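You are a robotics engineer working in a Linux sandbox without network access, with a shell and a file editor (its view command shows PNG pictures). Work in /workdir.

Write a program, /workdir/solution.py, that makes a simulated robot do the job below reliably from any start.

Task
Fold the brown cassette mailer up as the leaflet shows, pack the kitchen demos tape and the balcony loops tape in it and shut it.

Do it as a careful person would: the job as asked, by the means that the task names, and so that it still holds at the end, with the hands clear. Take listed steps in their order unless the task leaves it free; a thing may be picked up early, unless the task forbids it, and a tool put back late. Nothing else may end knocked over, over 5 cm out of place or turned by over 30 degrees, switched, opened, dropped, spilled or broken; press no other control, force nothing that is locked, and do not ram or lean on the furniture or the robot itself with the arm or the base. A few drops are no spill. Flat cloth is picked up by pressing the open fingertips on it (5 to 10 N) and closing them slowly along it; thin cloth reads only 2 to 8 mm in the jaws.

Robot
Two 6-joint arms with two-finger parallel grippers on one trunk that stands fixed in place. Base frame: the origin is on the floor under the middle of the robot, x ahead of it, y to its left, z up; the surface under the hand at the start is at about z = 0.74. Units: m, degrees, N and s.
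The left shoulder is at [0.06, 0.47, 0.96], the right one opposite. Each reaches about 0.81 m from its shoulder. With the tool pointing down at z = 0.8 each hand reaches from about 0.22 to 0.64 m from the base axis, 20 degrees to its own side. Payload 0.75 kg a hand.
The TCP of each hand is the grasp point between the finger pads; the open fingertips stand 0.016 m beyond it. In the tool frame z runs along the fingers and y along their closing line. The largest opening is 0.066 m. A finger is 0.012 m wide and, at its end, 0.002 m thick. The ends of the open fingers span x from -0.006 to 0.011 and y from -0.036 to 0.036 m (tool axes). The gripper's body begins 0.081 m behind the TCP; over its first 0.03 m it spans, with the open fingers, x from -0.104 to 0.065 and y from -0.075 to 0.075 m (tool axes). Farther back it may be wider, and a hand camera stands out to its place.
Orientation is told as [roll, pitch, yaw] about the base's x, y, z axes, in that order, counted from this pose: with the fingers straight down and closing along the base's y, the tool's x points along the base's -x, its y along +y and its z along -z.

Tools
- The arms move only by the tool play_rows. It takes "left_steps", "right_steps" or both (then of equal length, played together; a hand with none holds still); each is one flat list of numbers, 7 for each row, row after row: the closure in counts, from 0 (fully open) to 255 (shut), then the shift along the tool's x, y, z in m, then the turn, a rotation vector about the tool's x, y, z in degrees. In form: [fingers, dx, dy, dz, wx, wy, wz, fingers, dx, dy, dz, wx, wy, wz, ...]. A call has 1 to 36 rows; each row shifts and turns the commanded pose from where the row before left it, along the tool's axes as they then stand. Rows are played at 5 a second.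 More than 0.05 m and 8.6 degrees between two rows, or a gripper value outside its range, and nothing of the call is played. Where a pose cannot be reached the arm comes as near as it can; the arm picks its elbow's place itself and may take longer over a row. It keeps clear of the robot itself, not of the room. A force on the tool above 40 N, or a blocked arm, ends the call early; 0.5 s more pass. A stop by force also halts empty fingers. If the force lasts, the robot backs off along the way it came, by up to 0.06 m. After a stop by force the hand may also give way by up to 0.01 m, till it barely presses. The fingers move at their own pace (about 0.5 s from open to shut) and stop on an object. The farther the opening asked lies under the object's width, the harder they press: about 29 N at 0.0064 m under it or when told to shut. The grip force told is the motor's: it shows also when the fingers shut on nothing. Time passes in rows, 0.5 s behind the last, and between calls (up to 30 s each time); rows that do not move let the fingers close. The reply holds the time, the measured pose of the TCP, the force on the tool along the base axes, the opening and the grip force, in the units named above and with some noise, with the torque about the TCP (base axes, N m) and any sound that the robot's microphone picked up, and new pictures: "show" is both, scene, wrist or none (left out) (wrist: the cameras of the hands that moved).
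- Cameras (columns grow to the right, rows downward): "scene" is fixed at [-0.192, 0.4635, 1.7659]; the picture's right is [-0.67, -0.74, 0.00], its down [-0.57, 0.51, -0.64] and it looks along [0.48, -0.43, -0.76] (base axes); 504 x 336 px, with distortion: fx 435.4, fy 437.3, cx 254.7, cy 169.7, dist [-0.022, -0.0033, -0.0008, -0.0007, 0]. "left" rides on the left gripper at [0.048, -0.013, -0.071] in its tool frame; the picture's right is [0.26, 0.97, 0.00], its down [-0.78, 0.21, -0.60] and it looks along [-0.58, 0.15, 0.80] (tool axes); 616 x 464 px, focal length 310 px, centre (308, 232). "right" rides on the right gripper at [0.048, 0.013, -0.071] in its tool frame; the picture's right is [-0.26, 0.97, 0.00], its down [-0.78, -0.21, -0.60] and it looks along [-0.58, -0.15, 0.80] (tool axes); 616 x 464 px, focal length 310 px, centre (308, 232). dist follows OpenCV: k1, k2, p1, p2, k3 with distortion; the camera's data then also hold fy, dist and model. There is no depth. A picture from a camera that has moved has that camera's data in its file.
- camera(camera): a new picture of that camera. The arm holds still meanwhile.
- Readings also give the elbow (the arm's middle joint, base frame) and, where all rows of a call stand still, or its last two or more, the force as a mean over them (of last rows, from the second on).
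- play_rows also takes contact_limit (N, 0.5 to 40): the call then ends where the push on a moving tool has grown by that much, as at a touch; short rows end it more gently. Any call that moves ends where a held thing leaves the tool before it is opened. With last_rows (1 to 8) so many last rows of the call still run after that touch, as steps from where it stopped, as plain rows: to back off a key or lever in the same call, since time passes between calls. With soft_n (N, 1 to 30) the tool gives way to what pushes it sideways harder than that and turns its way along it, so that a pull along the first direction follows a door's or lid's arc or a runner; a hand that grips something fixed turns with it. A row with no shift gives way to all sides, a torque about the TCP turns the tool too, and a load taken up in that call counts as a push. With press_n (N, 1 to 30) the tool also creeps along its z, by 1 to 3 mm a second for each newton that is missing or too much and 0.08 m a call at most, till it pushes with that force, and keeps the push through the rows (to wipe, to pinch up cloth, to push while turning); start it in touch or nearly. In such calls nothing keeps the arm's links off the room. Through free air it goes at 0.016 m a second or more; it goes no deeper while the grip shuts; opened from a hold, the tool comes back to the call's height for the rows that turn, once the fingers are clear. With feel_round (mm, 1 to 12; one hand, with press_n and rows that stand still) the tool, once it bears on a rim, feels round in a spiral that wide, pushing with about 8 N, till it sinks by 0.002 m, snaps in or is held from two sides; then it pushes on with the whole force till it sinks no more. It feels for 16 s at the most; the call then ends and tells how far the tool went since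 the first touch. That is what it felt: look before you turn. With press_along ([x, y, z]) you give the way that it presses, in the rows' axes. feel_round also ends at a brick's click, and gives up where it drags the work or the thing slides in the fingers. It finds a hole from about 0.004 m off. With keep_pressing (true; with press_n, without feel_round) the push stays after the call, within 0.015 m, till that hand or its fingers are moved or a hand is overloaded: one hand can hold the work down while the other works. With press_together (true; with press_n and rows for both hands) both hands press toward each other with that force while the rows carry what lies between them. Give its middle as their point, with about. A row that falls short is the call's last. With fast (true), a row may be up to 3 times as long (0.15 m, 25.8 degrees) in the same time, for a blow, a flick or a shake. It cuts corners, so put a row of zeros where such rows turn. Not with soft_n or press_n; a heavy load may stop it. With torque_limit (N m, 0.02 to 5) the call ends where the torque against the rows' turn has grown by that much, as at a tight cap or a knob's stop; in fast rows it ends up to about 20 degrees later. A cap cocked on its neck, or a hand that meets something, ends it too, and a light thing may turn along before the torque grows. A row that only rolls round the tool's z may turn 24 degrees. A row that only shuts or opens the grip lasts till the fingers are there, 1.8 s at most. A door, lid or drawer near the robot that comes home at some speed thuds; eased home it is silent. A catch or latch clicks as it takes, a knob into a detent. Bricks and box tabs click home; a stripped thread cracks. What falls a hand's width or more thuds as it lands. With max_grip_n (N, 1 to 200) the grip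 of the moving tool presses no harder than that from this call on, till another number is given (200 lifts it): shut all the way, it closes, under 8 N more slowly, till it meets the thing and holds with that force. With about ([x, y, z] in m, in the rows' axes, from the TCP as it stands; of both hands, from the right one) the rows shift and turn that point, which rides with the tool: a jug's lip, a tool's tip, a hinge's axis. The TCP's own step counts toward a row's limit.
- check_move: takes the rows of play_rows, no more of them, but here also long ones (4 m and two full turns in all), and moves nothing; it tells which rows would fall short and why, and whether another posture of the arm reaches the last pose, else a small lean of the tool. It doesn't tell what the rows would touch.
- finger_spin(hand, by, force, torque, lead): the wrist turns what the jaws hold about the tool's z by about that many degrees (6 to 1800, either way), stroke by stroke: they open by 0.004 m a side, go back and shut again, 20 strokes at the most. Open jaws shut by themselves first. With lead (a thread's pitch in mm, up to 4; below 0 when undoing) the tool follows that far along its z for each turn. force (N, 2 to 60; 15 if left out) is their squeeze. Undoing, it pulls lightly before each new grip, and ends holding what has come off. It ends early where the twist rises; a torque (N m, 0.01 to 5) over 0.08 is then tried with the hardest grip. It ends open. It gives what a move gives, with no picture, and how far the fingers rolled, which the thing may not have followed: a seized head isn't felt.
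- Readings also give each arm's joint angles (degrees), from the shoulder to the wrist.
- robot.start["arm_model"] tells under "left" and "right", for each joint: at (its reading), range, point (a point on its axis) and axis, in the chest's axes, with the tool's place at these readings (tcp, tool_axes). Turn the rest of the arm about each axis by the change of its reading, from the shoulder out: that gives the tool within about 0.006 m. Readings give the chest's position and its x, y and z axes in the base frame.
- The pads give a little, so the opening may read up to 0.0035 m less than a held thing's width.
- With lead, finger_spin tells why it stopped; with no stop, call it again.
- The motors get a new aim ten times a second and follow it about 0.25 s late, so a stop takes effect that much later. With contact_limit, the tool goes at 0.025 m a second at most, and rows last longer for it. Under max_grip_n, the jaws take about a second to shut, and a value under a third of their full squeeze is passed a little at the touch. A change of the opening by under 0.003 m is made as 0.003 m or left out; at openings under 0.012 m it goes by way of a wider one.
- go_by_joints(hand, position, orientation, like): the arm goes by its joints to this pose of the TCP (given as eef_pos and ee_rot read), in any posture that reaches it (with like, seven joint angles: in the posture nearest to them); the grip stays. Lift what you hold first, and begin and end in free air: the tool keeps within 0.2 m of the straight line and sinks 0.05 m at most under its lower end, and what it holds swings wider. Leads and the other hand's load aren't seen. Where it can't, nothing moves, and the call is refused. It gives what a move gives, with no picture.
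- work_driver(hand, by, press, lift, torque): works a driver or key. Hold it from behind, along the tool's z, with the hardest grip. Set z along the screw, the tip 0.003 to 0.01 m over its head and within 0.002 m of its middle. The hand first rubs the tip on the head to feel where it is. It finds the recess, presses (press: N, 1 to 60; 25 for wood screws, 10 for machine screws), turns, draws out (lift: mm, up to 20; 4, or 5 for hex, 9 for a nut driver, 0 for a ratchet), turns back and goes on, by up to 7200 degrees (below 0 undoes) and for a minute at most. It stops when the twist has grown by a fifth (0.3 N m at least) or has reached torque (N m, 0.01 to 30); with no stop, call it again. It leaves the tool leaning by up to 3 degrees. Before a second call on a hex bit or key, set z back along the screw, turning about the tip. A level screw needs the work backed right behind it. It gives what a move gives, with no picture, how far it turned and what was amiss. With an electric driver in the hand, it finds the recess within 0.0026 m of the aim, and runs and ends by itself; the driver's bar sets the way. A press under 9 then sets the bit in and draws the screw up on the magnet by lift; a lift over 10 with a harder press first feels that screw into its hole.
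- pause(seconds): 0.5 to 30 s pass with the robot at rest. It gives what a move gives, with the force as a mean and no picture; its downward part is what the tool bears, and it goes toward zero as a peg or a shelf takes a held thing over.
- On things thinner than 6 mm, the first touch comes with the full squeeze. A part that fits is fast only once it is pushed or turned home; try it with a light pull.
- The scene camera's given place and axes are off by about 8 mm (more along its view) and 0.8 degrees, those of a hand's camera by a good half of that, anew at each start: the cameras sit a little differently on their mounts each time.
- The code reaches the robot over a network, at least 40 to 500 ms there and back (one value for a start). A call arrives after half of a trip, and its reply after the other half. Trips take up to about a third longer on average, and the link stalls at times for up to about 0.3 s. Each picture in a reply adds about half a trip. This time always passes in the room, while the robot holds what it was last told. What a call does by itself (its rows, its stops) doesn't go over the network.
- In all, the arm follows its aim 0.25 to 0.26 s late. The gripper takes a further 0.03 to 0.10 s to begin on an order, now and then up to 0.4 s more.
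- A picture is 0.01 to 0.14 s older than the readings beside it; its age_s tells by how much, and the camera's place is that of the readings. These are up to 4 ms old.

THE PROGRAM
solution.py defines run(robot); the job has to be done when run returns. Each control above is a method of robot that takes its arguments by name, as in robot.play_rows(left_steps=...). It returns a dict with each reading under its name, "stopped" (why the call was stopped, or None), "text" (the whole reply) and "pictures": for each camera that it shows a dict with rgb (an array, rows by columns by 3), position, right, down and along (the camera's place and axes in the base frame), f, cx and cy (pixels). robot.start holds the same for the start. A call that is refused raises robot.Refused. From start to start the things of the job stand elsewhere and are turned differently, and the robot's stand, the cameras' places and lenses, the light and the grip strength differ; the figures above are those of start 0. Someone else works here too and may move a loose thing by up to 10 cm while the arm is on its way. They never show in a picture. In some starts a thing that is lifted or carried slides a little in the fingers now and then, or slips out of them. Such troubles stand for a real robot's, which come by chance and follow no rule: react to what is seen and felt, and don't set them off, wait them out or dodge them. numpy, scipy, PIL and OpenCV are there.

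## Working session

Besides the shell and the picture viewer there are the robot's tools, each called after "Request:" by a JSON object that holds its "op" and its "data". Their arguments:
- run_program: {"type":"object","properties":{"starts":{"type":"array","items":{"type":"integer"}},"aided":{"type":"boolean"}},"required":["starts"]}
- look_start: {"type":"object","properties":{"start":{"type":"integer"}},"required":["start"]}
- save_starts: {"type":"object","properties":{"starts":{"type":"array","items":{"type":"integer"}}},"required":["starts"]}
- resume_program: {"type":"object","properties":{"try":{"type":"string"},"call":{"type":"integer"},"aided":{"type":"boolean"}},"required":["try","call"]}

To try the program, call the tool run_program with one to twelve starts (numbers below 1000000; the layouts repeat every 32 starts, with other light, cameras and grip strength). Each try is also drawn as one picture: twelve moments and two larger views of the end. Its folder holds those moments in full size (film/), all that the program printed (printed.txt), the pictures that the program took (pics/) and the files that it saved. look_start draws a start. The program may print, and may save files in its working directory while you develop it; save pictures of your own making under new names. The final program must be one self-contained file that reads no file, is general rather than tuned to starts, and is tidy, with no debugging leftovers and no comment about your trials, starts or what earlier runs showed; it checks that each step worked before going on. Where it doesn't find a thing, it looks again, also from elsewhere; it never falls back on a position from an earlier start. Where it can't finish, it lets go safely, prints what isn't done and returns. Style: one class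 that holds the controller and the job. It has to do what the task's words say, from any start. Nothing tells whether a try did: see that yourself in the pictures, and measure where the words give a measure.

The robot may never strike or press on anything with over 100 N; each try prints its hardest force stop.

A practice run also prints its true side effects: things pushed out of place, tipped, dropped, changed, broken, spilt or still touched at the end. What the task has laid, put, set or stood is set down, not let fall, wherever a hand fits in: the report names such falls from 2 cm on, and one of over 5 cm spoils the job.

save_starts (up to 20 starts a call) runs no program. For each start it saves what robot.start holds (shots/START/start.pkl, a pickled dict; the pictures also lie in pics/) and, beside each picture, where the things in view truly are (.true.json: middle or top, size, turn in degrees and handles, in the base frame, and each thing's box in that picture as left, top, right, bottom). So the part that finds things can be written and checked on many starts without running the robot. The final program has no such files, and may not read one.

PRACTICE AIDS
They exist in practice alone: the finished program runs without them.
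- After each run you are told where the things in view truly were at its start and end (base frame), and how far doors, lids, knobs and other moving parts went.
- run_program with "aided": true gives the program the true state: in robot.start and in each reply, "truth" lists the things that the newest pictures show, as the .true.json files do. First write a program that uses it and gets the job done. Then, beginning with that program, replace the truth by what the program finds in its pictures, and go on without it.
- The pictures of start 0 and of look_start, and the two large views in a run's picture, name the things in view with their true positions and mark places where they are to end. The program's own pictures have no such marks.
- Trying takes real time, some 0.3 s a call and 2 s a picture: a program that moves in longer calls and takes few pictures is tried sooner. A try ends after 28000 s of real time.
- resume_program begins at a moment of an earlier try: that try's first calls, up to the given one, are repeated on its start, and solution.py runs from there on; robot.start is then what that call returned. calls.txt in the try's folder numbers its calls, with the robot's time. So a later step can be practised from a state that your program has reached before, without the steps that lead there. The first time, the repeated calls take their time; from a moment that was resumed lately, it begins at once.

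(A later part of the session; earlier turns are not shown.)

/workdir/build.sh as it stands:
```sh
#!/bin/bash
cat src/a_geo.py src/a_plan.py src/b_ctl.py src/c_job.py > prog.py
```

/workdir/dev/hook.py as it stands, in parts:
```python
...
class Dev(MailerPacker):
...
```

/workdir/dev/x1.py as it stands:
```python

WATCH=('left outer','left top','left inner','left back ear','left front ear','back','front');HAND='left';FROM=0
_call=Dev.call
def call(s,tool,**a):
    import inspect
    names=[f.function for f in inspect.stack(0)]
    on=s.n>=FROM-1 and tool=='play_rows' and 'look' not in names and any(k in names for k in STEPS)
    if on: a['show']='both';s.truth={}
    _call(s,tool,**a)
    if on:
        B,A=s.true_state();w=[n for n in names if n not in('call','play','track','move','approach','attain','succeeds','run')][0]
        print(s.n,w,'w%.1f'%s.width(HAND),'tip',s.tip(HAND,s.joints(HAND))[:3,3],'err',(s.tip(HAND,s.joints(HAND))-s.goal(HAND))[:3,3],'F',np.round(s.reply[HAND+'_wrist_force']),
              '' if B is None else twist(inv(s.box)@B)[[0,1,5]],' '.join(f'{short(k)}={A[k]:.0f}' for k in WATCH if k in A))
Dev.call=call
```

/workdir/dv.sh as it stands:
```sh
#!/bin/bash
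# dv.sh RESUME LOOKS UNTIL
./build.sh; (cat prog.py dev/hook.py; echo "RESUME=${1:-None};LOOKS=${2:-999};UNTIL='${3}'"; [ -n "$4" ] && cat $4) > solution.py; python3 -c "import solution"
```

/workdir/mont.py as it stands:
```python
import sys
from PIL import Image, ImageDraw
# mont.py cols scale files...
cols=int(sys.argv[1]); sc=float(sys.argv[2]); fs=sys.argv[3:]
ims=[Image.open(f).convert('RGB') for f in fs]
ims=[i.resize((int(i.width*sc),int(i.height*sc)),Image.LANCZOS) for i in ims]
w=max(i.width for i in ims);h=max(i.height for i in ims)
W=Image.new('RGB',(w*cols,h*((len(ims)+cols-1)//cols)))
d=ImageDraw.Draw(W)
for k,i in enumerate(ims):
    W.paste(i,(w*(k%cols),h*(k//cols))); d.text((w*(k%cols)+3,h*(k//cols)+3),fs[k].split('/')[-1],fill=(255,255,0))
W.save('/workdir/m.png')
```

Request:
{"op": "resume_program", "data": {"try": "068_start53", "call": 413, "aided": true}}

```text
start 53: the program ran to its end; ended at 1450 s after 144 calls; force stops 2, the hardest at 40 N; side effects: none; picture: runs/070_start53/film.png
truly, at the start (base frame, m): brown cassette mailer middle [0.314, 0.203, 0.741], turned -70.0 degrees; kitchen demos tape middle [0.35, -0.066, 0.784], turned -93.0 degrees; brown cassette mailer inside top [0.318, 0.204, 0.743], turned -70.0 degrees; balcony loops tape middle [0.345, -0.146, 0.784], turned -93.0 degrees; brown cassette mailer left back ear middle [0.354, 0.327, 0.741], turned to 0.0 degrees (shut 90.0, open 0.0); brown cassette mailer left outer wall middle [0.276, 0.309, 0.741], turned to -0.0 degrees (shut 90.0, open 0.0); brown cassette mailer left wall top middle [0.265, 0.339, 0.741], turned to 0.0 degrees (shut 90.0, open 0.0); brown cassette mailer back wall middle [0.391, 0.231, 0.741], turned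 to -0.0 degrees (shut 90.0, open 0.0); brown cassette mailer left inner wall middle [0.254, 0.369, 0.741], turned to 0.0 degrees (shut 90.0, open 0.0); brown cassette mailer left lid wing middle [0.435, 0.345, 0.741], turned to 0.0 degrees (shut 90.0, open 0.0); tape stand middle [0.347, -0.106, 0.753], turned -93.0 degrees; brown cassette mailer left front ear middle [0.204, 0.273, 0.741], turned to -0.0 degrees (shut 90.0, open 0.0); brown cassette mailer lid middle [0.466, 0.258, 0.741], turned to -0.0 degrees (shut 90.0, open 0.0); brown cassette mailer front wall middle [0.238, 0.175, 0.741], turned to 0.0 degrees (shut 90.0, open 0.0); brown cassette mailer right inner wall middle [0.374, 0.037, 0.741], turned to 0.0 degrees (shut 90.0, open 0.0); brown cassette mailer right wall top middle [0.363, 0.067, 0.741], turned to 0.0 degrees (shut 90.0, open 0.0)
truly, at the end (base frame, m): brown cassette mailer middle [0.359, 0.089, 0.741], turned -99.0 degrees; kitchen demos tape middle [0.35, -0.066, 0.784], turned -93.0 degrees; brown cassette mailer inside top [0.363, 0.089, 0.743], turned -99.0 degrees; balcony loops tape middle [0.345, -0.146, 0.784], turned -93.0 degrees; brown cassette mailer tuck flap middle [0.41, 0.081, 0.927], turned to -0.0 degrees (shut 90.0, open 0.0); brown cassette mailer right lid wing middle [0.395, -0.011, 0.851], turned to 0.2 degrees (shut 90.0, open 0.0); brown cassette mailer left lid wing middle [0.425, 0.173, 0.851], turned to -1.5 degrees (shut 90.0, open 0.0); brown cassette mailer lid middle [0.41, 0.081, 0.85], turned to -1.1 degrees (shut 90.0, open 0.0); brown cassette mailer left inner wall middle [0.375, 0.187, 0.812], turned to 69.8 degrees (shut 90.0, open 0.0); brown cassette mailer right wall top middle [0.346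, 0.01, 0.8], turned to 90.2 degrees (shut 90.0, open 0.0); brown cassette mailer left wall top middle [0.379, 0.208, 0.79], turned to 19.4 degrees (shut 90.0, open 0.0); brown cassette mailer right outer wall middle [0.346, 0.007, 0.771], turned to 89.5 degrees (shut 90.0, open 0.0); brown cassette mailer right inner wall middle [0.347, 0.014, 0.771], turned to 89.1 degrees (shut 90.0, open 0.0); brown cassette mailer left front ear middle [0.344, 0.172, 0.769], turned to 91.7 degrees (shut 90.0, open 0.0); brown cassette mailer left outer wall middle [0.376, 0.189, 0.764], turned to 51.8 degrees (shut 90.0, open 0.0); brown cassette mailer left back ear middle [0.401, 0.164, 0.769], turned to 89.4 degrees (shut 90.0, open 0.0)
truly, parts that move: brown cassette mailer left back ear turns from 90 (shut) to 0 (open) degrees: 0 at the start, 0 to 107.5 on the way, 89.4 at the end; brown cassette mailer left outer wall turns from 90 (shut) to 0 (open) degrees: -0 at the start, -0 to 90.4 on the way, 51.8 at the end; brown cassette mailer left wall top turns from 90 (shut) to 0 (open) degrees: 0 at the start, -4 to 62.5 on the way, 19.4 at the end; brown cassette mailer back wall turns from 90 (shut) to 0 (open) degrees: -0 at the start, -0 to 91.2 on the way, 91.2 at the end; brown cassette mailer left inner wall turns from 90 (shut) to 0 (open) degrees: 0 at the start, 0 to 124.6 on the way, 69.8 at the end; brown cassette mailer left lid wing turns from 90 (shut) to 0 (open) degrees: 0 at the start, -1.5 to 0.3 on the way, -1.5 at the end; brown cassette mailer left front ear turns from 90 (shut) to 0 (open) degrees: -0 at the start, -0 to 103.7 on the way, 91.7 at the end; brown cassette mailer lid turns from 90 (shut) to 0 (open) degrees: -0 at the start, -1.3 to -0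 on the way, -1.1 at the end
2 setbacks; stopped by hook
```

```bash
cd /workdir; cat runs/070*/log.txt | cut -c1-200
```

```text
  close_side calls 35
492 t1321 box 351,117,-7 e[ 4.3 -1.9  0.3] q0.85 c1 lo=53/51 lt=46/27 li=67/68
  511 STOP stopped in row 5 (left hand): the force on the tool passed its limit at 40 N (th
Setback: stopped in row 5 (left hand): the force on the tool passed its limit at 40 N (the readings are from after the stop); the commanded pose is now the measured one
523 t1383 box 367,88,-10 e[ 4.3 -1.8 -0.6] q0.81 c0 lo=52/52 lt=46/25 li=67/69
  545 STOP stopped in row 5 (left hand): the force on the tool passed its limit at 40 N (th
Setback: stopped in row 5 (left hand): the force on the tool passed its limit at 40 N (the readings are from after the stop); the commanded pose is now the measured one
557 t1450 box 364,87,-9 e[ 5.1 -1.3 -0.5] q0.80 c0 lt=44/19
stopped by hook
```

```bash
cd /workdir && (cat dev/x1.py; cat <<'EOF'
FIRST=5;STEPS=('reach_side','close_side');HAND='left';WATCH=('left outer','left top','left inner','left back ear','left front ear');FROM=0
_play=Dev.play
def play(s,paths,**o):
    import inspect
    names=[f.function for f in inspect.stack(0)];n=len(next(iter(paths.values())))
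    if ('reach_side' in names or 'close_side' in names) and 'swing' not in names and n>8:
        for i in range(0,n,4): _play(s,{h:p[i:i+4] for h,p in paths.items()},**o)
    else: _play(s,paths,**o)
    if 'close_side' in names and s.arms['left'].opening==16: raise Stop
Dev.play=play
def let_go(s): raise Stop
Dev.let_go=let_go
EOF
) > /tmp/x.py; ./dv.sh "('068_start53',413)" 2 "" /tmp/x.py
```

```text
(no output)
```

Request:
{"op": "resume_program", "data": {"try": "068_start53", "call": 413, "aided": true}}

```text
start 53: the program ran to its end; ended at 1235 s after 35 calls; force stops 0; side effects: tape mailer left side is still touched; tape mailer left inner is still touched; picture: runs/071_start53/film.png
truly, at the start (base frame, m): brown cassette mailer middle [0.314, 0.203, 0.741], turned -70.0 degrees; kitchen demos tape middle [0.35, -0.066, 0.784], turned -93.0 degrees; brown cassette mailer inside top [0.318, 0.204, 0.743], turned -70.0 degrees; balcony loops tape middle [0.345, -0.146, 0.784], turned -93.0 degrees; brown cassette mailer left back ear middle [0.354, 0.327, 0.741], turned to 0.0 degrees (shut 90.0, open 0.0); brown cassette mailer left outer wall middle [0.276, 0.309, 0.741], turned to -0.0 degrees (shut 90.0, open 0.0); brown cassette mailer left wall top middle [0.265, 0.339, 0.741], turned to 0.0 degrees (shut 90.0, open 0.0); brown cassette mailer back wall middle [0.391, 0.231, 0.741], turned to -0.0 degrees (shut 90.0, open 0.0); brown cassette mailer left inner wall middle [0.254, 0.369, 0.741], turned to 0.0 degrees (shut 90.0, open 0.0); brown cassette mailer left lid wing middle [0.435, 0.345, 0.741], turned to 0.0 degrees (shut 90.0, open 0.0); tape stand middle [0.347, -0.106, 0.753], turned -93.0 degrees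; brown cassette mailer left front ear middle [0.204, 0.273, 0.741], turned to -0.0 degrees (shut 90.0, open 0.0); brown cassette mailer lid middle [0.466, 0.258, 0.741], turned to -0.0 degrees (shut 90.0, open 0.0); brown cassette mailer front wall middle [0.238, 0.175, 0.741], turned to 0.0 degrees (shut 90.0, open 0.0); brown cassette mailer right inner wall middle [0.374, 0.037, 0.741], turned to 0.0 degrees (shut 90.0, open 0.0); brown cassette mailer right wall top middle [0.363, 0.067, 0.741], turned to 0.0 degrees (shut 90.0, open 0.0)
truly, at the end (base frame, m): brown cassette mailer middle [0.363, 0.113, 0.742], turned -100.0 degrees; kitchen demos tape middle [0.35, -0.066, 0.784], turned -93.0 degrees; brown cassette mailer inside top [0.367, 0.113, 0.743], turned -100.0 degrees; balcony loops tape middle [0.345, -0.146, 0.784], turned -93.0 degrees; brown cassette mailer left outer wall middle [0.377, 0.196, 0.771], turned to 89.6 degrees (shut 90.0, open 0.0); brown cassette mailer left inner wall middle [0.376, 0.187, 0.774], turned to 107.6 degrees (shut 90.0, open 0.0); brown cassette mailer left wall top middle [0.377, 0.193, 0.801], turned to 67.0 degrees (shut 90.0, open 0.0); brown cassette mailer front wall middle [0.312, 0.122, 0.77], turned to 91.2 degrees (shut 90.0, open 0.0); brown cassette mailer right wall top middle [0.35, 0.034, 0.799], turned to 92.2 degrees (shut 90.0, open 0.0); brown cassette mailer back wall middle [0.415, 0.104, 0.771], turned to 88.7 degrees (shut 90.0, open 0.0); brown cassette mailer right lid wing middle [0.402, 0.012, 0.851], turned to 0.2 degrees (shut 90.0, open 0.0); brown cassette mailer right outer wall middle [0.349, 0.031, 0.771], turned to 89.5 degrees (shut 90.0, open 0.0); brown cassette mailer left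 lid wing middle [0.433, 0.196, 0.851], turned to 0.3 degrees (shut 90.0, open 0.0); brown cassette mailer right inner wall middle [0.35, 0.038, 0.771], turned to 87.1 degrees (shut 90.0, open 0.0); tape stand middle [0.347, -0.106, 0.753], turned -93.0 degrees; brown cassette mailer lid middle [0.418, 0.104, 0.85], turned to -0.3 degrees (shut 90.0, open 0.0)
truly, parts that move: brown cassette mailer left back ear turns from 90 (shut) to 0 (open) degrees: 0 at the start, 0 to 95.7 on the way, 89.2 at the end; brown cassette mailer left outer wall turns from 90 (shut) to 0 (open) degrees: -0 at the start, -0 to 90 on the way, 89.6 at the end; brown cassette mailer left wall top turns from 90 (shut) to 0 (open) degrees: 0 at the start, 0 to 68.9 on the way, 67 at the end; brown cassette mailer back wall turns from 90 (shut) to 0 (open) degrees: -0 at the start, -0 to 88.7 on the way, 88.7 at the end; brown cassette mailer left inner wall turns from 90 (shut) to 0 (open) degrees: 0 at the start, 0 to 111.2 on the way, 107.6 at the end; brown cassette mailer left lid wing turns from 90 (shut) to 0 (open) degrees: 0 at the start, 0 to 0.3 on the way, 0.3 at the end; brown cassette mailer left front ear turns from 90 (shut) to 0 (open) degrees: -0 at the start, -0 to 105.7 on the way, 89.3 at the end; brown cassette mailer lid turns from 90 (shut) to 0 (open) degrees: -0 at the start, -0.6 to -0 on the way, -0.3 at the end
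0 setbacks; stopped by hook
```

```bash
cd /workdir && cat runs/071*/log.txt | grep -v settle | cut -c1-200;  f=$(ls runs/071*/pics/*_left.png | tail -14 | head -12); python3 mont.py 4 .55 $f
```

```text
425 swing w20.3 tip [-48.2 148.3 128.1] err [-0.3  1.4  1. ] F [1. 0. 2.] [-5.6  3.1 -0. ] lt=51 li=57 lfe=90
426 reach_side w20.3 tip [-19.6 118.   98.9] err [-1.7  1.2  1.8] F [-5.  3.  2.] [-5.6  3.1 -0. ] lo=49 lt=51 li=57 lfe=90
429 reach_side w40.2 tip [-22.3 114.4  77.5] err [ 0.8 -0.6  0. ] F [ 2. -1.  2.] [-5.6  3.1 -0. ] lo=49 lt=51 li=57 lbe=89 lfe=90
430 reach_side w56.2 tip [-27.2 109.7  57.4] err [ 0.3 -0.4 -1.5] F [ 1. -1.  2.] [-5.6  3.1 -0. ] lo=49 lt=51 li=57 lbe=89 lfe=90
431 reach_side w64.0 tip [-28.5  98.1  48.7] err [1.  1.6 0.3] F [-4.  5.  5.] [-5.6  3.1 -0. ] lo=53 lt=59 li=60 lbe=96 lfe=96
432 reach_side w61.2 tip [-25.6  81.4  51.6] err [2.8 4.7 4.6] F [-10.  14.  24.] [-4.5  2.3 -0. ] lo=69 lt=51 li=63 lbe=91 lfe=93
433 reach_side w58.1 tip [-27.3  68.4  43.8] err [ 0.5  0.9 -1.2] F [-4.  4.  2.] [-4.3  1.3 -0. ] lo=84 lt=57 li=60 lbe=89 lfe=92
436 roll_over w58.1 tip [-20.2  65.5  46.1] err [ 0.5 -0.8 -0.2] F [-5.  3.  3.] [-2.4 -3.5  2. ] lo=74 lt=58 li=61 lbe=89 lfe=89
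437 roll_over w58.1 tip [-12.9  64.8  47.6] err [ 0.6 -0.4 -0. ] F [-4.  5.  2.] [-1.3 -4.3  1. ] lo=72 lt=57 li=61 lbe=89 lfe=89
438 roll_over w45.6 tip [-9.6 58.  40.6] err [ 2.5 -7.3  7.7] F [-7.  1. 11.] [ 0.4 -8.1  1. ] lo=82 lt=24 li=99 lbe=90 lfe=106
  439 STOP stopped in row 4 (left hand): the held thing left the tool; the commanded pose i
439 roll_over w34.7 tip [-11.8  68.4  23.9] err [ 0.2 -2.2 -0.2] F [0. 0. 1.] [-1.2  0.8  1. ] lo=87 lt=51 li=96 lbe=89 lfe=89
440 roll_over w34.7 tip [-11.2  69.7  23.9] err [ 0.8 -0.8 -0.2] F [-3.  2.  0.] [-1.5  2.8  1. ] lo=87 lt=51 li=95
441 roll_over w34.7 tip [-10.8  69.9  24.1] err [ 1.2 -0.7 -0. ] F [-3.  2. -1.] [-1.5  2.8  1. ] lo=87 lt=51 li=95
442 close_side w30.8 tip [-15.8  72.6  11.3] err [-3.8  3.1 -3.1] F [-4.  4.  2.] [-2.8  4.6  1. ] lo=88 lt=61 li=96
443 close_side w25.0 tip [-15.6  73.9   2. ] err [-3.6  2.6 -1.5] F [-3.  1.  7.] [-2.5  2.6 -0. ] lo=89 lt=67 li=98
444 close_side w27.7 tip [-15.   74.2   1.9] err [-3.   2.9 -1.6] F [-4.  3. 11.] [-2.3  1.6 -0. ] lo=89 lt=66 li=98
445 close_side w11.3 tip [-10.2  77.6   2.5] err [ 1.8 -1.2 -1.5] F [ 4. -4. -3.] [ 1.2 -0.8 -1. ] lo=90 lt=68 li=110
446 close_side w8.6 tip [-10.3  81.1   3. ] err [ 1.7 -0.7 -1. ] F [-2.  2.  0.] [ 2.6  2.5 -0. ] lo=90 lt=69 li=111
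447 close_side w8.6 tip [-9.9 80.9  3.3] err [ 2.1 -0.9 -0.7] F [-1.  2.  0.] [ 2.6  2.5 -0. ] lo=90 lt=69 li=111
448 close_side w14.4 tip [-10.7  78.1   4.2] err [ 1.3 -1.7  0.2] F [-2.  1.  1.] [ 2.6  2.5 -0. ] lo=90 lt=67 li=108
stopped by hook
```

View /workdir/m.png

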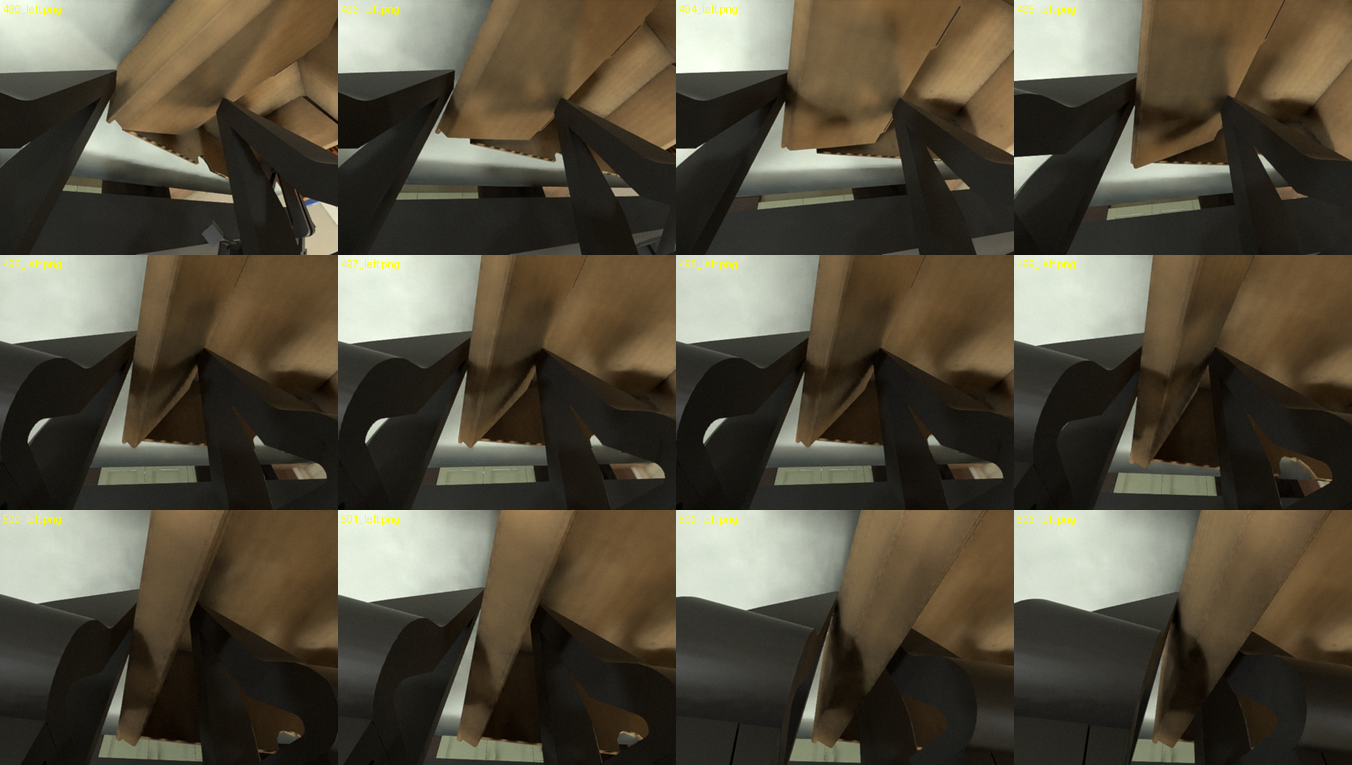

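```bash
cd /workdir && wc -l src/*.py prog.py solution.py && cat dv.sh build.sh && ls runs | tail -5
```

```text
   471 src/a_geo.py
    20 src/a_plan.py
   319 src/b_ctl.py
   613 src/c_job.py
  1423 prog.py
  1530 solution.py
  4376 total
#!/bin/bash
# dv.sh RESUME LOOKS UNTIL
./build.sh; (cat prog.py dev/hook.py; echo "RESUME=${1:-None};LOOKS=${2:-999};UNTIL='${3}'"; [ -n "$4" ] && cat $4) > solution.py; python3 -c "import solution"
#!/bin/bash
cat src/a_geo.py src/a_plan.py src/b_ctl.py src/c_job.py > prog.py
067_start53
068_start53
069_start53
070_start53
071_start53
```

```bash
cd /workdir && cat src/c_job.py
```

```text
    # ------------------------------------------------------------ the flat blank and the long walls

    def offset_from(self, station):
        """How far the mailer is from a place: the distance, with 2 mm counted for each degree."""
        error = twist(inv(place(*station)) @ self.box)
        return np.hypot(norm(error[:2]), 2 * error[5])

    def drag(self, x, y):
        """Slide the mailer to a place under the left fingertips, first of all away from the tapes."""
        h, start = "left", self.box
        T = aim(h, (30, 45, 3.5), -90, -8, 15) if self.angles["back"] < 20 else aim(h, (-25, 70, 3.5), -90, 5, 15)
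        self.swing(h, up(T, 90), 0)
        self.approach(h, up(T, 5))
        self.move(h, T, step=2)
        self.press(h, 11)
        self.move(h, hold=1)
        course = [place(*point, yaw_of(start)) for point in ((start[0, 3], (start[1, 3] + y) / 2), (x, y))]
        self.move(h, *[inv(start) @ box @ T for box in course], step=7, hold=1)
        self.box = course[-1]
        self.press(h, 0)
        self.move(h, up(T, 6), up(T, 90))

    def lift_ear(self, wall):
        """Pin the wall under one fingertip and curl its left ear up with the other, so that it can be gripped."""
        h, ear, length = "left", f"left {wall} ear", 46.8
        rest = max(self.angles[ear], 0)
        top, squeeze = (34, 6) if rest < 6 else (60, 7)
        inset = 64 - length * cos(rest)

        def pinned(tilt, z, opening=OPEN):
            return by_finger(shift(76 if wall == "back" else -76, 80 - inset, z) @ turn(x=tilt) @ DOWN, opening, -1)

        rise, run = length * sin(top), inset + length * cos(top)
        span = np.hypot(rise, run)
        tilt = np.degrees(np.arctan2(rise, run) - np.arcsin(.6 * length * sin(rest) / span))
        self.swing(h, pinned(-1.7, 70), OPEN)
        self.approach(h, pinned(-1.7, 6))
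        self.move(h, pinned(-1.7, 2.5), step=2)
        self.press(h, 25, -1)
        self.move(h, hold=1)
        self.move(h, opening=span - 4, hold=2, max_grip_n=squeeze)
        self.move(h, *[pinned(a, 2.5, 64 + (span - 64) * (a / tilt) ** 2)
                       for a in np.linspace(2, tilt, int(tilt / 4) + 1)], hold=1)
        self.press(h, 0)
        self.move(h, pinned(tilt, 5, span))
        self.move(h, pinned(tilt, 5) @ shift(y=2), opening=OPEN, hold=1, max_grip_n=200)
        self.angles[ear] = max(rest, .6 * (top - 14))
        self.move(h, back(self.goal(h), 30), up(back(self.goal(h), 30), 70))

    def carry(self, station, *hands):
        """Carry the mailer to a place, just clear of the table, with the hands that are on it."""
        way = inv(self.box) @ place(*station)
        self.track({h: [(move @ self.goal(h), self.arms[h].opening) for move in (shift(z=4), up(way, 4), way)]
                    for h in hands}, step=12, angle=3, hold=1)
        self.box = place(*station)

    def take_ear(self, wall, grip, height, flipped=False):
        """Take a wall's left ear as it stands, and bring it into this grip."""
        h = "left"
        T = pose(spot(f"left {wall} ear", self.angles, 76 if wall == "back" else -76, 106, 3.5), grip[:3, :3])
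        self.swing(h, up(back(T, 35), height), 28, flipped)
        self.approach(h, back(T, 35))
        self.move(h, T, step=8, hold=1)
        self.move(h, *[between(T, grip, t) for t in (.01, .2, .5, 1)], opening=0, hold=1)
        self.check_grip(h, "the ear", 1, 5)

    def leave_ear(self, height):
        T = back(self.goal("left"), 30)
        self.move("left", opening=24, hold=2)
        self.move("left", back(self.goal("left"), 15), up(T, 50), up(T, height))

    def fold_wall(self, wall, station, next_station):
        """Bend the back or front wall well past upright by its left ear, then carry the mailer on by it."""
        h, ear, now = "left", f"left {wall} ear", self.angles[wall]
        x, heading, ear_angles = (76, 239, (54, 37, -5, -22)) if wall == "back" else (-76, -43, (56, 35, 0, -20))

        def grip(angle, ear_angle=None):
            ear_angle = np.interp(angle, (0, 45, 90, 130), ear_angles) if ear_angle is None else ear_angle
            return clamp(ear, {wall: angle, ear: ear_angle}, x, 106, heading, -1)

        if now < 20 and norm(self.box[:2, 3] - station[:2]) > 35:
            return self.drag(*station[:2])
        if now < 20 and self.angles[ear] < 20:
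            return self.lift_ear(wall)
        if now < 20 and self.offset_from(station) > 22:
            self.take_ear(wall, clamp(ear, {ear: 50}, x, 106, -90 - max(yaw_of(self.box), 0) / 2, -1), 80)
            self.carry(station, h)
            self.angles[ear] = 30
            return self.leave_ear(80)
        self.take_ear(wall, grip(now), 130 if wall == "back" else 80, flipped=wall == "back")
        self.move(h, *[grip(a) for a in (5, 20, 45, 60, 75, 90, 110, 120, 134) if a > now], angle=4)
        self.angles.update({wall: 79, ear: 0})
        self.check_grip(h, "the ear", 1, 5)
        self.call("pause", seconds=30)
        self.move(h, grip(110), grip(90), grip(82, 0), angle=5)
        self.carry(next_station, h)
        self.leave_ear(170)

    # ------------------------------------------------------------ ears and sides

    def front_grip(self, h, angle=88):
        y, lean, face = (27, 29, -1) if h == "left" else (19, 36, 1)
        return clamp("front", {"front": angle}, -76, SIGN[h] * y, -SIGN[h] * lean, SIGN[h] * face)

    def hold_front(self, h, station):
        """Take the front wall, set it upright and hold the mailer down by it at the given place."""
        T = self.front_grip(h, self.angles["front"])
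        self.swing(h, up(back(T, 60), 40), 30)
        self.approach(h, back(T, 45))
        self.move(h, T, step=12, hold=1)
        self.move(h, opening=0, hold=2)
        self.check_grip(h, "the front wall", 1, 5)
        if self.offset_from(station) > 15:
            self.carry(station, h)
        self.move(h, self.front_grip(h), angle=3)
        self.angles["front"] = 88
        self.press(h, 8)
        self.move(h, hold=1)

    def release_front(self, h):
        T = self.front_grip(h, 80)
        self.press(h, 0)
        self.move(h, T, angle=3)
        self.angles["front"] = 80
        self.move(h, opening=25, hold=2)
        self.move(h, back(T, 50), up(back(T, 70), 80))

    def sweep_ear(self, h, wall):
        """Push an ear round with the closed fingertips, far enough for it to stay square."""
        ear, wall_angle = f"{h} {wall} ear", self.angles[wall]
        first, last = np.array(EAR_POSTURES[ear])

        def behind(angle, gap=5):
            point = spot(ear, {wall: wall_angle, ear: angle}, 84.5 if wall == "back" else -84.5, 117 * SIGN[h], -gap)
            return aim(h, point, *first + (last - first) * np.clip(angle / 146, 0, 1))

        now = min(self.angles[ear], 60)
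        self.swing(h, up(back(behind(now, 22), 70), 30), 0)
        self.move(h, back(behind(now, 22), 50), behind(now, 22), step=15, hold=1)
        self.move(h, *[behind(a) for a in (now, 15, 30, 50, 70, 90, 110, 125, 146) if a >= now], step=8, hold=1)
        self.angles[ear] = 82
        self.call("pause", seconds=30)
        self.move(h, *[behind(a) for a in (125, 105, 85, 70)], step=8)
        self.move(h, back(behind(65), 40), up(back(behind(65), 80), 40))

    def ears_in(self, h):
        return min(self.angles[f"{h} {wall} ear"] for wall in ("front", "back")) > 68

    def fold_ears(self, h):
        self.stand_by(h)
        self.hold_front(OTHER[h], EAR_STATION)
        for wall in ("front", "back"):
            if self.angles[f"{h} {wall} ear"] <= 68:
                self.sweep_ear(h, wall)
        self.stand_by(h)
        self.release_front(OTHER[h])

    def stand_by(self, h):
        self.swing(h, inv(self.box) @ aim(h, (330, self.box[1, 3] + 260 if h == "left" else -250, 1000)))

    def under_side(self, h, total, opening=0, lean=0, gap=0):
        """The pose in which one finger bears on a side's last panel when its creases add up to total."""
        x, outs, fores, yaws = SIDE_POSTURES[h]
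        progress = np.interp(total, (0, 75, 138, 207), (0, .3, .7, 1))
        out = np.interp(total, (0, 75, 138, 180, 207, 240, 270), (*outs, outs[-1], 10, 3, 0)) + lean
        slant = np.clip(112 - out - total, 0, 90)
        y = 203 - np.interp(total, (80, 138, 180, 240, 270), (26, 18, 14, 13, 1)) * cos(slant)
        gap += 1 + 26 * sin(slant) + min(3, .3 * slant)
        point = spot(f"{h} inner", side_angles(h, total), x, SIGN[h] * y, -gap)
        T = aim(h, point, 180 + np.interp(progress, (0, 1), yaws), np.interp(progress, (0, 1), fores), out)
        return by_finger(T, opening, SIGN[h])

    def scoop_side(self, h, grip, tilt):
        """Tip the mailer up by the other hand's grip, get under the side, and set the mailer down again."""
        holder, s = OTHER[h], SIGN[h]
        now = np.clip(self.angles[f"{h} outer"], 0, 60)

        def tipped(k):
            return turn(x=s * tilt * k, about=(0, -83.3 * s, 0))

        self.press(holder, 0)
        self.move(holder, *[tipped(k) @ grip for k in (.25, .5, .75, 1)], step=10, angle=3)
        T = tipped(1) @ self.under_side(h, now, 0, tilt + now, 6)
        self.swing(h, shift(0, 40 * s, 78) @ T, 0)
        self.move(h, shift(0, 40 * s, 18) @ T, T, step=15, hold=1)
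        self.press(holder, 9)
        shares = np.linspace(1, 0, 7)
        self.track({holder: [(tipped(k) @ grip, 0) for k in shares],
                    h: [(tipped(k) @ self.under_side(h, 75 + (now - 75) * k, 0, (tilt + now) * k), 0)
                        for k in shares]}, step=8, angle=4)
        self.angles.update(side_angles(h, 75))

    def raise_right_side(self):
        """Lift the right side, bring the mailer within the right hand's reach, and crease the side to stay half up."""
        h = "right"
        self.stand_by(h)
        if self.angles["right outer"] < 42:
            self.hold_front("left", EAR_STATION)
            self.scoop_side(h, self.front_grip("left"), 25)
            self.press("left", 0)
            self.carry(RIGHT_STATION, "left", h)
            self.press("left", 10)
            self.move("left", hold=1)
            self.move(h, *[self.under_side(h, total) for total in (95, 115, 138, 160)], step=6, angle=4, hold=2)
            self.call("pause", seconds=20)
            self.move(h, *[self.under_side(h, total) for total in (138, 115, 95, 75)],
                      self.under_side(h, 75, gap=8), step=10, angle=4)
            self.angles.update({"right outer": 51, "right top": 30, "right inner": 2})
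            self.move(h, up(back(self.goal(h), 40), 40))
            self.stand_by(h)
        else:
            self.hold_front("left", RIGHT_STATION)
        self.release_front("left")

    def square_walls(self):
        """Press the left hand's fingertips on both left ears and draw the front and back wall upright by them."""
        h = "left"

        def on_ears(k):
            angles = {wall: self.angles[wall] + k * (91 - self.angles[wall]) for wall in WALLS_UP}
            angles.update({"left front ear": 82, "left back ear": 80})
            a, b = spot("left front ear", angles, -95.5, 121.5, 1.5), spot("left back ear", angles, 99, 115, 1.5)
            return aim(h, (a + b) / 2, 90, 0, 50) @ shift(8.4, 0, 10), b[0] - a[0] - 12

        T, opening = on_ears(0)
        self.swing(h, up(back(T, 40), 50), opening)
        self.approach(h, up(T, 10))
        self.move(h, T, step=4)
        self.press(h, 8)
        self.move(h, hold=1, max_grip_n=10)
        self.track({h: [on_ears(k / 6) for k in range(1, 7)]}, step=8, angle=4, hold=3)
        self.angles.update(WALLS_UP)

    def reach_side(self, h):
        """Roll a side that stands half up on to level; one that has sprung back is taken between the fingers."""
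        if h not in self.creased:
            T = self.under_side(h, 75, gap=12)
            self.swing(h, up(back(T, 40), 40), 0)
            self.move(h, back(T, 40), T, step=15)
            return self.roll_over(h, 75, 95, 115, 138, 160, 180)

        def over(y, z, out, opening):
            T = aim(h, (SIDE_POSTURES[h][0], SIGN[h] * y, z), 212, 0, out)
            return by_finger(T, opening, SIGN[h]), opening

        T, opening = over(108, 100, 18, 20)
        self.swing(h, shift(-30, 30 * SIGN[h], 30) @ T, opening)
        self.approach(h, T, step=15)
        self.track({h: [over(96, 80, 22, 45), over(82, 62, 26, 64), over(66, 60, 26, 64), over(52, 56, 20, 60),
                        over(43, 52, 16, 58)]}, step=6, hold=1)

    def roll_over(self, h, *totals):
        openings = np.interp(totals, (95, 115, 138, 160, 180, 195, 207, 240), (0, 20, 50, 60, 62, 57, 50, 34))
        self.track({h: [(self.under_side(h, total, w), w) for total, w in zip(totals, openings)]},
                   step=5, angle=4, hold=1)

    def astride_side(self, h, opening, z):
        """The pose in which the outer finger lies along a side wall, and the other one is in the box."""
        T = self.under_side(h, 270, 10)
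        T[1:3, 3] = SIGN[h] * (84.8 - opening / 2), z
        return T, opening

    def close_side(self, h):
        """Roll the inner wall down, squeeze it to the outer one and wipe it down until its tabs click home."""
        astride, self.clicks = partial(self.astride_side, h), 0
        low, high = astride(10, 4)[0], astride(10, 22)[0]
        self.roll_over(h, 195, 207, 218, 228, 238)
        self.creased.append(h)
        self.press(h, 10, SIGN[h])
        self.track({h: [astride(31, 12), astride(27, 3.5)]}, step=3, angle=4, hold=2)
        self.press(h, 0)
        self.track({h: [astride(w, 4) for w in (24, 20, 16, 12, 8, 4)] + [(astride(6, 4)[0], 0)]}, step=8, hold=3)
        for squeeze in (11, 8, 8, 11, 8, 6):
            if self.clicks >= 2 or self.width(h) > 12:
                break
            self.move(h, low, opening=16, hold=2)
            self.move(h, high)
            self.move(h, opening=0, hold=6, max_grip_n=squeeze)
            self.press(h, 26)
            with suppress(Setback):
                self.move(h, low, step=3, hold=3)
            self.press(h, 0)
            self.move(h, up(self.goal(h), 4), hold=1)
        squeezed = 7 < self.width(h) < 12
        self.move(h, opening=22 if self.clicks else OPEN, hold=4, max_grip_n=200)
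        self.move(h, astride(0, 100)[0], shift(-40, 50 * SIGN[h]) @ astride(0, 135)[0])
        if not squeezed:
            self.angles.update(states(f"{h} outer")[-2])
            raise Setback(f"the {h} inner wall did not close")
        self.angles.update({**side_angles(h, 270), f"{h} front ear": 90, f"{h} back ear": 90})

    def seat_side(self, h):
        """Press on the top of a side wall, so that its tabs are fully home."""
        aside = shift(-40, 50 * SIGN[h], 40)
        spots = [aim(h, (x, 77.5 * SIGN[h], 62), 78, 10) for x in (-15, 5, -30)]
        self.swing(h, aside @ spots[0], 0)
        for T in spots:
            self.approach(h, up(T, 8))
            self.move(h, T, step=3)
            self.press(h, 24)
            self.move(h, hold=3)
            self.press(h, 0)
            self.move(h, up(T, 15))
            if self.clicks >= 2:
                break
        self.seated.append(h)
        self.move(h, aside @ T)

    def side_up(self, h):
        return self.angles[f"{h} outer"] > 75 and self.angles[f"{h} top"] > 60

    def side_done(self, h):
        return self.side_up(h) and h in self.seated

    def fold_right_side(self):
        h = "right"
        if self.side_up(h):
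            return self.seat_side(h)
        if self.angles["right outer"] < 42 or self.offset_from(RIGHT_STATION) > 20:
            return self.raise_right_side()
        self.stand_by(h)
        self.square_walls()
        self.reach_side(h)
        self.close_side(h)
        self.press("left", 0)
        self.move("left", up(self.goal("left"), 15), up(back(self.goal("left"), 50), 50), max_grip_n=200)
        self.seat_side(h)

    def hold_side(self, station):
        """Take the finished right wall in the right hand, and the mailer by it to the given place."""
        h = "right"
        T = aim(h, (-5, -80, 38), 0, 35)
        self.swing(h, shift(-20, -100, 80) @ T, 35)
        self.approach(h, up(T, 35))
        self.move(h, T, step=12)
        self.move(h, opening=0, hold=2)
        self.check_grip(h, "the side wall", 7, 12)
        if self.offset_from(station) > 10:
            self.carry(station, h)
        return T

    def release_side(self):
        T = back(self.goal("right"), 45)
        self.press("right", 0)
        self.move("right", opening=30, hold=1)
        self.move("right", T, shift(0, -70, 20) @ T)

    def fold_left_side(self):
        h = "left"
        if self.side_up(h):
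            return self.seat_side(h)
        self.stand_by(h)
        grip = self.hold_side(BOX_STATION)
        self.press("right", 8)
        self.move("right", hold=1)
        if self.angles["left outer"] < 42:
            for wall in ("front", "back") if self.attempt or self.angles["left front ear"] < 80 else ("back",):
                self.sweep_ear(h, wall)
            self.scoop_side(h, grip, 15)
            self.roll_over(h, 75, 95, 115, 138, 160, 180)
        else:
            self.reach_side(h)
        self.release_side()
        self.close_side(h)
        self.seat_side(h)

    def bring_back(self):
        """Put the standing box back to where both hands reach it."""
        self.stand_by("left")
        self.hold_side(BOX_STATION)
        self.release_side()

    # ------------------------------------------------------------ tapes

    def find_tape(self, name):
        """Find a tape from high up, then measure its spine from straight above."""
        h, plane = "right", place(400, -220, 0) @ shift(z=79)

        def spine(T):
            self.swing(h, inv(self.box) @ T, OPEN)
            patch, error = colour_patch([self.view(h)], TAPES[name], plane, (220, 260), TAPE[:2])
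            return plane @ patch, error

        for point in ((280, -200, 1020), (280, -330, 1020), (260, -90, 1020)):
            top, error = spine(aim(h, point))
            for _ in range(3):
                if error[0] < -70:
                    break
                was, (top, error) = top, spine(top @ aim(h, (-35, -13, 85)))
                if abs(error).max() < 9 and norm((top - was)[:3, 3]) < 12:
                    return top
        raise Setback(f"the {name} is not to be seen")

    def lay_tape(self, name, floor):
        """Stand a tape on its edge in the box, leaning forward, and let it down flat on the lower finger."""
        h, grip = "right", aim("right", (0, 0, -13), 0, 18)
        T = inv(self.box) @ self.find_tape(name) @ grip
        self.swing(h, up(T, 60), 40)
        self.approach(h, up(T, 25))
        self.move(h, T, step=10)
        self.move(h, opening=0, hold=2)
        self.check_grip(h, f"the {name}", 13, 20)

        def leaning(angle, height=0):
            return shift(36, 0, floor + height) @ turn(y=angle - 90) @ turn(z=90) @ shift(0, -8.5, 70) @ grip

        def under_rim(angle, pitch, depth, opening):
            point = (36 - 70 * cos(angle) + depth * cos(pitch) + opening / 2 * sin(pitch), 0,
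                     floor + 70 * sin(angle) - depth * sin(pitch) + opening / 2 * cos(pitch))
            return pose(point, leaning(pitch)[:3, :3]), opening

        self.move(h, up(T, 85), step=15)
        self.check_grip(h, f"the {name}", 13, 20)
        self.swing(h, shift(-50, -240, 110) @ leaning(58), angle=5)
        self.approach(h, shift(-40, -100, 90) @ leaning(55), shift(-20, 0, 75) @ leaning(53), leaning(52, 45),
                      leaning(50, 8), step=15)
        self.check_grip(h, f"the {name}", 13, 20)
        self.move(h, leaning(49, -1), step=3, hold=1)
        self.track({h: [under_rim(49, 49, 13, 17), under_rim(49, 50, 13, 26)]}, step=8, angle=4, hold=1)
        self.track({h: [under_rim(42, 59, 11, 30), under_rim(35, 68, 9, 35), under_rim(30, 76, 7, 40)]},
                   step=4, angle=4, hold=1)
        self.track({h: [under_rim(27, 77, 1, 40), under_rim(25, 77, -8, 40)]}, step=3, angle=4, hold=1)
        T = back(self.goal(h), 60)
        self.move(h, T, shift(-50, -20, 45) @ T, shift(-50, -120, 60) @ T)

    def centre_tape(self, name, offset, top):
        """Feel that a tape lies flat, and draw it to the middle of the back wall, clear of flap and wings."""
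        h = "right"
        T = shift(-12, offset[1], top + 1) @ turn(y=-20) @ turn(z=90) @ aim(h, (0, 0, 0), 0, 20)
        self.swing(h, shift(-80, -130, 130) @ T, 0)
        self.approach(h, back(T, 80), back(T, 20))
        self.move(h, T, step=4)
        self.press(h, 5)
        self.move(h, hold=2)
        flat = abs(self.held_up(h) + 1) < 6
        self.move(h, shift(np.clip(16 - offset[0], 0, 20), -offset[1]) @ T, step=2, hold=2)
        self.press(h, 0)
        T = back(self.goal(h), 85)
        self.move(h, up(self.goal(h), 5), T, shift(-40, -120, 45) @ T)
        if flat:
            self.packed.append(name)

    def pack_tape(self, name):
        floor = CARD + TAPE[1] * len(self.packed)
        if self.offset_from(BOX_STATION) > 25:
            return self.bring_back()
        self.stand_by("left")
        patch, error = colour_patch(self.views, TAPES[name], self.box @ shift(z=floor + TAPE[1]), (52, 76), TAPE[::2])
        if error[0] < -60:
            return self.lay_tape(name, floor)
        self.centre_tape(name, np.clip(patch[:2, 3], -20, 20) * (abs(error).max() < 14), floor + TAPE[1])

    # ------------------------------------------------------------ the lid

    def crease_flap(self):
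        h = "left"
        if self.offset_from(BOX_STATION) > 25:
            return self.bring_back()

        def grip(angle):
            return clamp("flap", {**WALLS_UP, "lid": self.angles["lid"], "flap": angle}, 240, 36, -118, 1)

        now = self.angles["flap"]
        self.stand_by("right")
        self.swing(h, up(back(grip(now), 70), 20), 30)
        self.approach(h, back(grip(now), 45))
        self.move(h, grip(now), step=12, hold=1)
        self.move(h, opening=0, hold=2)
        self.check_grip(h, "the tuck flap", 1, 5)
        self.press(h, 10)
        self.move(h, hold=1)
        self.move(h, *[grip(a) for a in (15, 30, 45, 60, 75, 90, 110, 132) if a > now], angle=4, hold=1)
        self.angles["flap"] = 76
        self.call("pause", seconds=30)
        self.move(h, grip(110), grip(90), grip(76), angle=4)
        self.press(h, 0)
        self.move(h, opening=20, hold=2)
        self.move(h, back(grip(76), 50), up(back(grip(76), 80), 40))

    def crease_wing(self, h):
        """Hold the front wall in the other hand and push a wing round until it stays square to the lid."""
        holder, wing, s = OTHER[h], f"{h} wing", SIGN[h]
        y, lean, face, duck = (-22, 8, -1, 22) if holder == "left" else (27, 38, 1, 0)
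        T = clamp("front", WALLS_UP, -91, -s * y, s * lean, -s * face)
        way_in = [back(pose(T[:3, 3], (turn(y=-k * duck) @ T)[:3, :3]), distance)
                  for distance, k in ((60, 1), (32, 1), (10, 1), (0, .6), (0, 0))]
        way_in[0] = shift(-20, -40 * s, 20) @ way_in[0]
        stops, postures = list(WING_POSTURES[h]), np.array(list(WING_POSTURES[h].values()))

        def behind(angle, gap=4):
            lid = self.angles["lid"] + np.interp(angle, (0, 20, 60, 140), (0, 6, 6, -3))
            point = spot(wing, {**WALLS_UP, "lid": lid, wing: angle}, 155.5, 110 * s, -gap)
            return aim(h, point, *[np.interp(angle, stops, course) for course in postures.T])

        self.stand_by(h)
        self.swing(holder, way_in[0], 30)
        self.approach(holder, way_in[1])
        self.move(holder, *way_in[2:], step=10, hold=1)
        self.move(holder, opening=0, hold=2)
        self.check_grip(holder, "the front wall", 1, 5)
        if self.offset_from(BOX_STATION) > 10:
            self.carry(BOX_STATION, holder)
        self.press(holder, 10)
        self.move(holder, hold=1)
        now = np.clip(self.angles[wing], 0, 70)
        self.swing(h, up(back(behind(now, 20), 60), 20), 0)
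        self.move(h, back(behind(now, 20), 40), behind(now, 20), step=15, hold=1)
        self.move(h, *[behind(a) for a in (now, 15, 30, 50, 70, 90, 110, 125, 140, 155, stops[-1]) if a >= now],
                  step=8, hold=1)
        self.angles[wing] = 96
        self.call("pause", seconds=30)
        self.move(h, *[behind(a) for a in (140, 120, 100, 80, 62)], step=8)
        self.move(h, back(behind(60), 40), up(back(behind(60), 80), 40))
        self.press(holder, 0)
        self.move(holder, opening=26, hold=2)
        self.move(holder, *way_in[-2::-1], step=15)

    def shut_lid(self):
        """Straddle the corner of lid and flap, bring it down with the flap squeezed in, and press the lid home."""
        h, now = "left", self.angles["lid"]

        def leaning(point, fore):
            return pose(point) @ turn(y=-fore) @ turn(x=-15) @ turn(z=-90) @ DOWN

        def astride(lid):
            flap = np.interp(lid - now, (0, 15), (self.angles["flap"], np.interp(lid, (15, 35, 54, 66, 70),
                                                                                 (86, 92, 116, 116, 110))))
            angles = {**WALLS_UP, "lid": lid, "flap": flap}
            a, b = spot("flap", angles, 244, 0), spot("lid", angles, 212 - np.interp(lid, (0, 8, 50), (8, 12, 28)), 0)
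            return leaning((a + b) / 2, np.degrees(np.arctan2(b[2] - a[2], b[0] - a[0]))), norm(b - a)

        def on_lid(lid, opening, fore):
            return by_finger(leaning(spot("lid", {**WALLS_UP, "lid": lid}, 184, 0), fore), opening, 1), opening

        T, opening = astride(now)
        self.stand_by("right")
        self.swing(h, shift(0, 10, 40) @ T, opening + 8)
        self.approach(h, up(T, 10))
        self.move(h, T, step=3)
        self.press(h, 4, fore=1)
        self.track({h: [astride(a) for a in (now + 4, 15, 22, 28, 35, 42, 48, 54, 58, 62, 66, 70) if a >= now + 4]},
                   step=4, angle=4, hold=1)
        self.track({h: [on_lid(71, 44, 28), on_lid(76, 56, 22)]}, step=4, angle=4, hold=1)
        self.press(h, 10, 1)
        self.track({h: [on_lid(a, 62, 15) for a in (80, 84, 87, 90)]}, step=4, angle=4, hold=2)
        self.press(h, 16, 1)
        self.move(h, hold=4)
        if self.held_up(h) > 7:
            raise Setback("the lid does not go down")
        self.angles.update(lid=90, flap=90)
        self.call("pause", seconds=10)
        self.press(h, 0)
        self.move(h, up(self.goal(h), 100))

    # ------------------------------------------------------------ the job

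    def stages(self):
        """The job in order: what is to be done, its test, the step toward it, and the creases that this changes."""
        def at_least(panel, angle):
            return lambda: self.angles[panel] > angle

        for wall, stations in (("back", (BACK_STATION, FRONT_STATION)), ("front", (FRONT_STATION, EAR_STATION))):
            yield (f"{wall} wall up", at_least(wall, 66), partial(self.fold_wall, wall, *stations),
                   (wall, f"left {wall} ear"))
        for h in SIGN:
            yield (f"{h} ears in", partial(self.ears_in, h), partial(self.fold_ears, h),
                   ("back", "front", f"{h} back ear", f"{h} front ear"))
        yield ("right side rolled", partial(self.side_done, "right"), self.fold_right_side,
               ("front", "back", "left front ear", "right outer"))
        yield "left side rolled", partial(self.side_done, "left"), self.fold_left_side, ("left outer",)
        for name in TAPES:
            yield f"{name} packed", lambda name=name: name in self.packed, partial(self.pack_tape, name), ()
        yield "tuck flap bent", at_least("flap", 65), self.crease_flap, ("flap",)
        for h in SIGN:
            yield f"{h} wing bent", at_least(f"{h} wing", 60), partial(self.crease_wing, h), ("lid", f"{h} wing")
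        yield "lid shut", at_least("lid", 87), self.shut_lid, ("lid", "flap")

    def succeeds(self, action, *arguments):
        try:
            action(*arguments)
        except Setback as setback:
            print(f"Setback: {setback}")
            self.let_go()
            return False
        return True

    def attain(self, done, step, changed):
        """Repeat a step, and look after each, until its test holds."""
        for self.attempt in range(TRIES):
            if done():
                return
            self.succeeds(step)
            if not any(self.succeeds(self.look, changed) for _ in range(3)):
                raise Setback("the mailer could not be measured")
        if not done():
            raise Setback("it did not work in several tries")

    def run(self):
        stages = list(self.stages())
        try:
            self.calibrate()
            self.look()
            while stages:
                self.attain(*stages[0][1:])
                stages.pop(0)
            print("Done: both tapes are packed and the mailer is shut.")
        except Setback as setback:
            print(f"Stopped: {setback}. Not done: {', '.join(stage[0] for stage in stages)}.")
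            self.let_go()


def run(robot):
    MailerPacker(robot).run()
```

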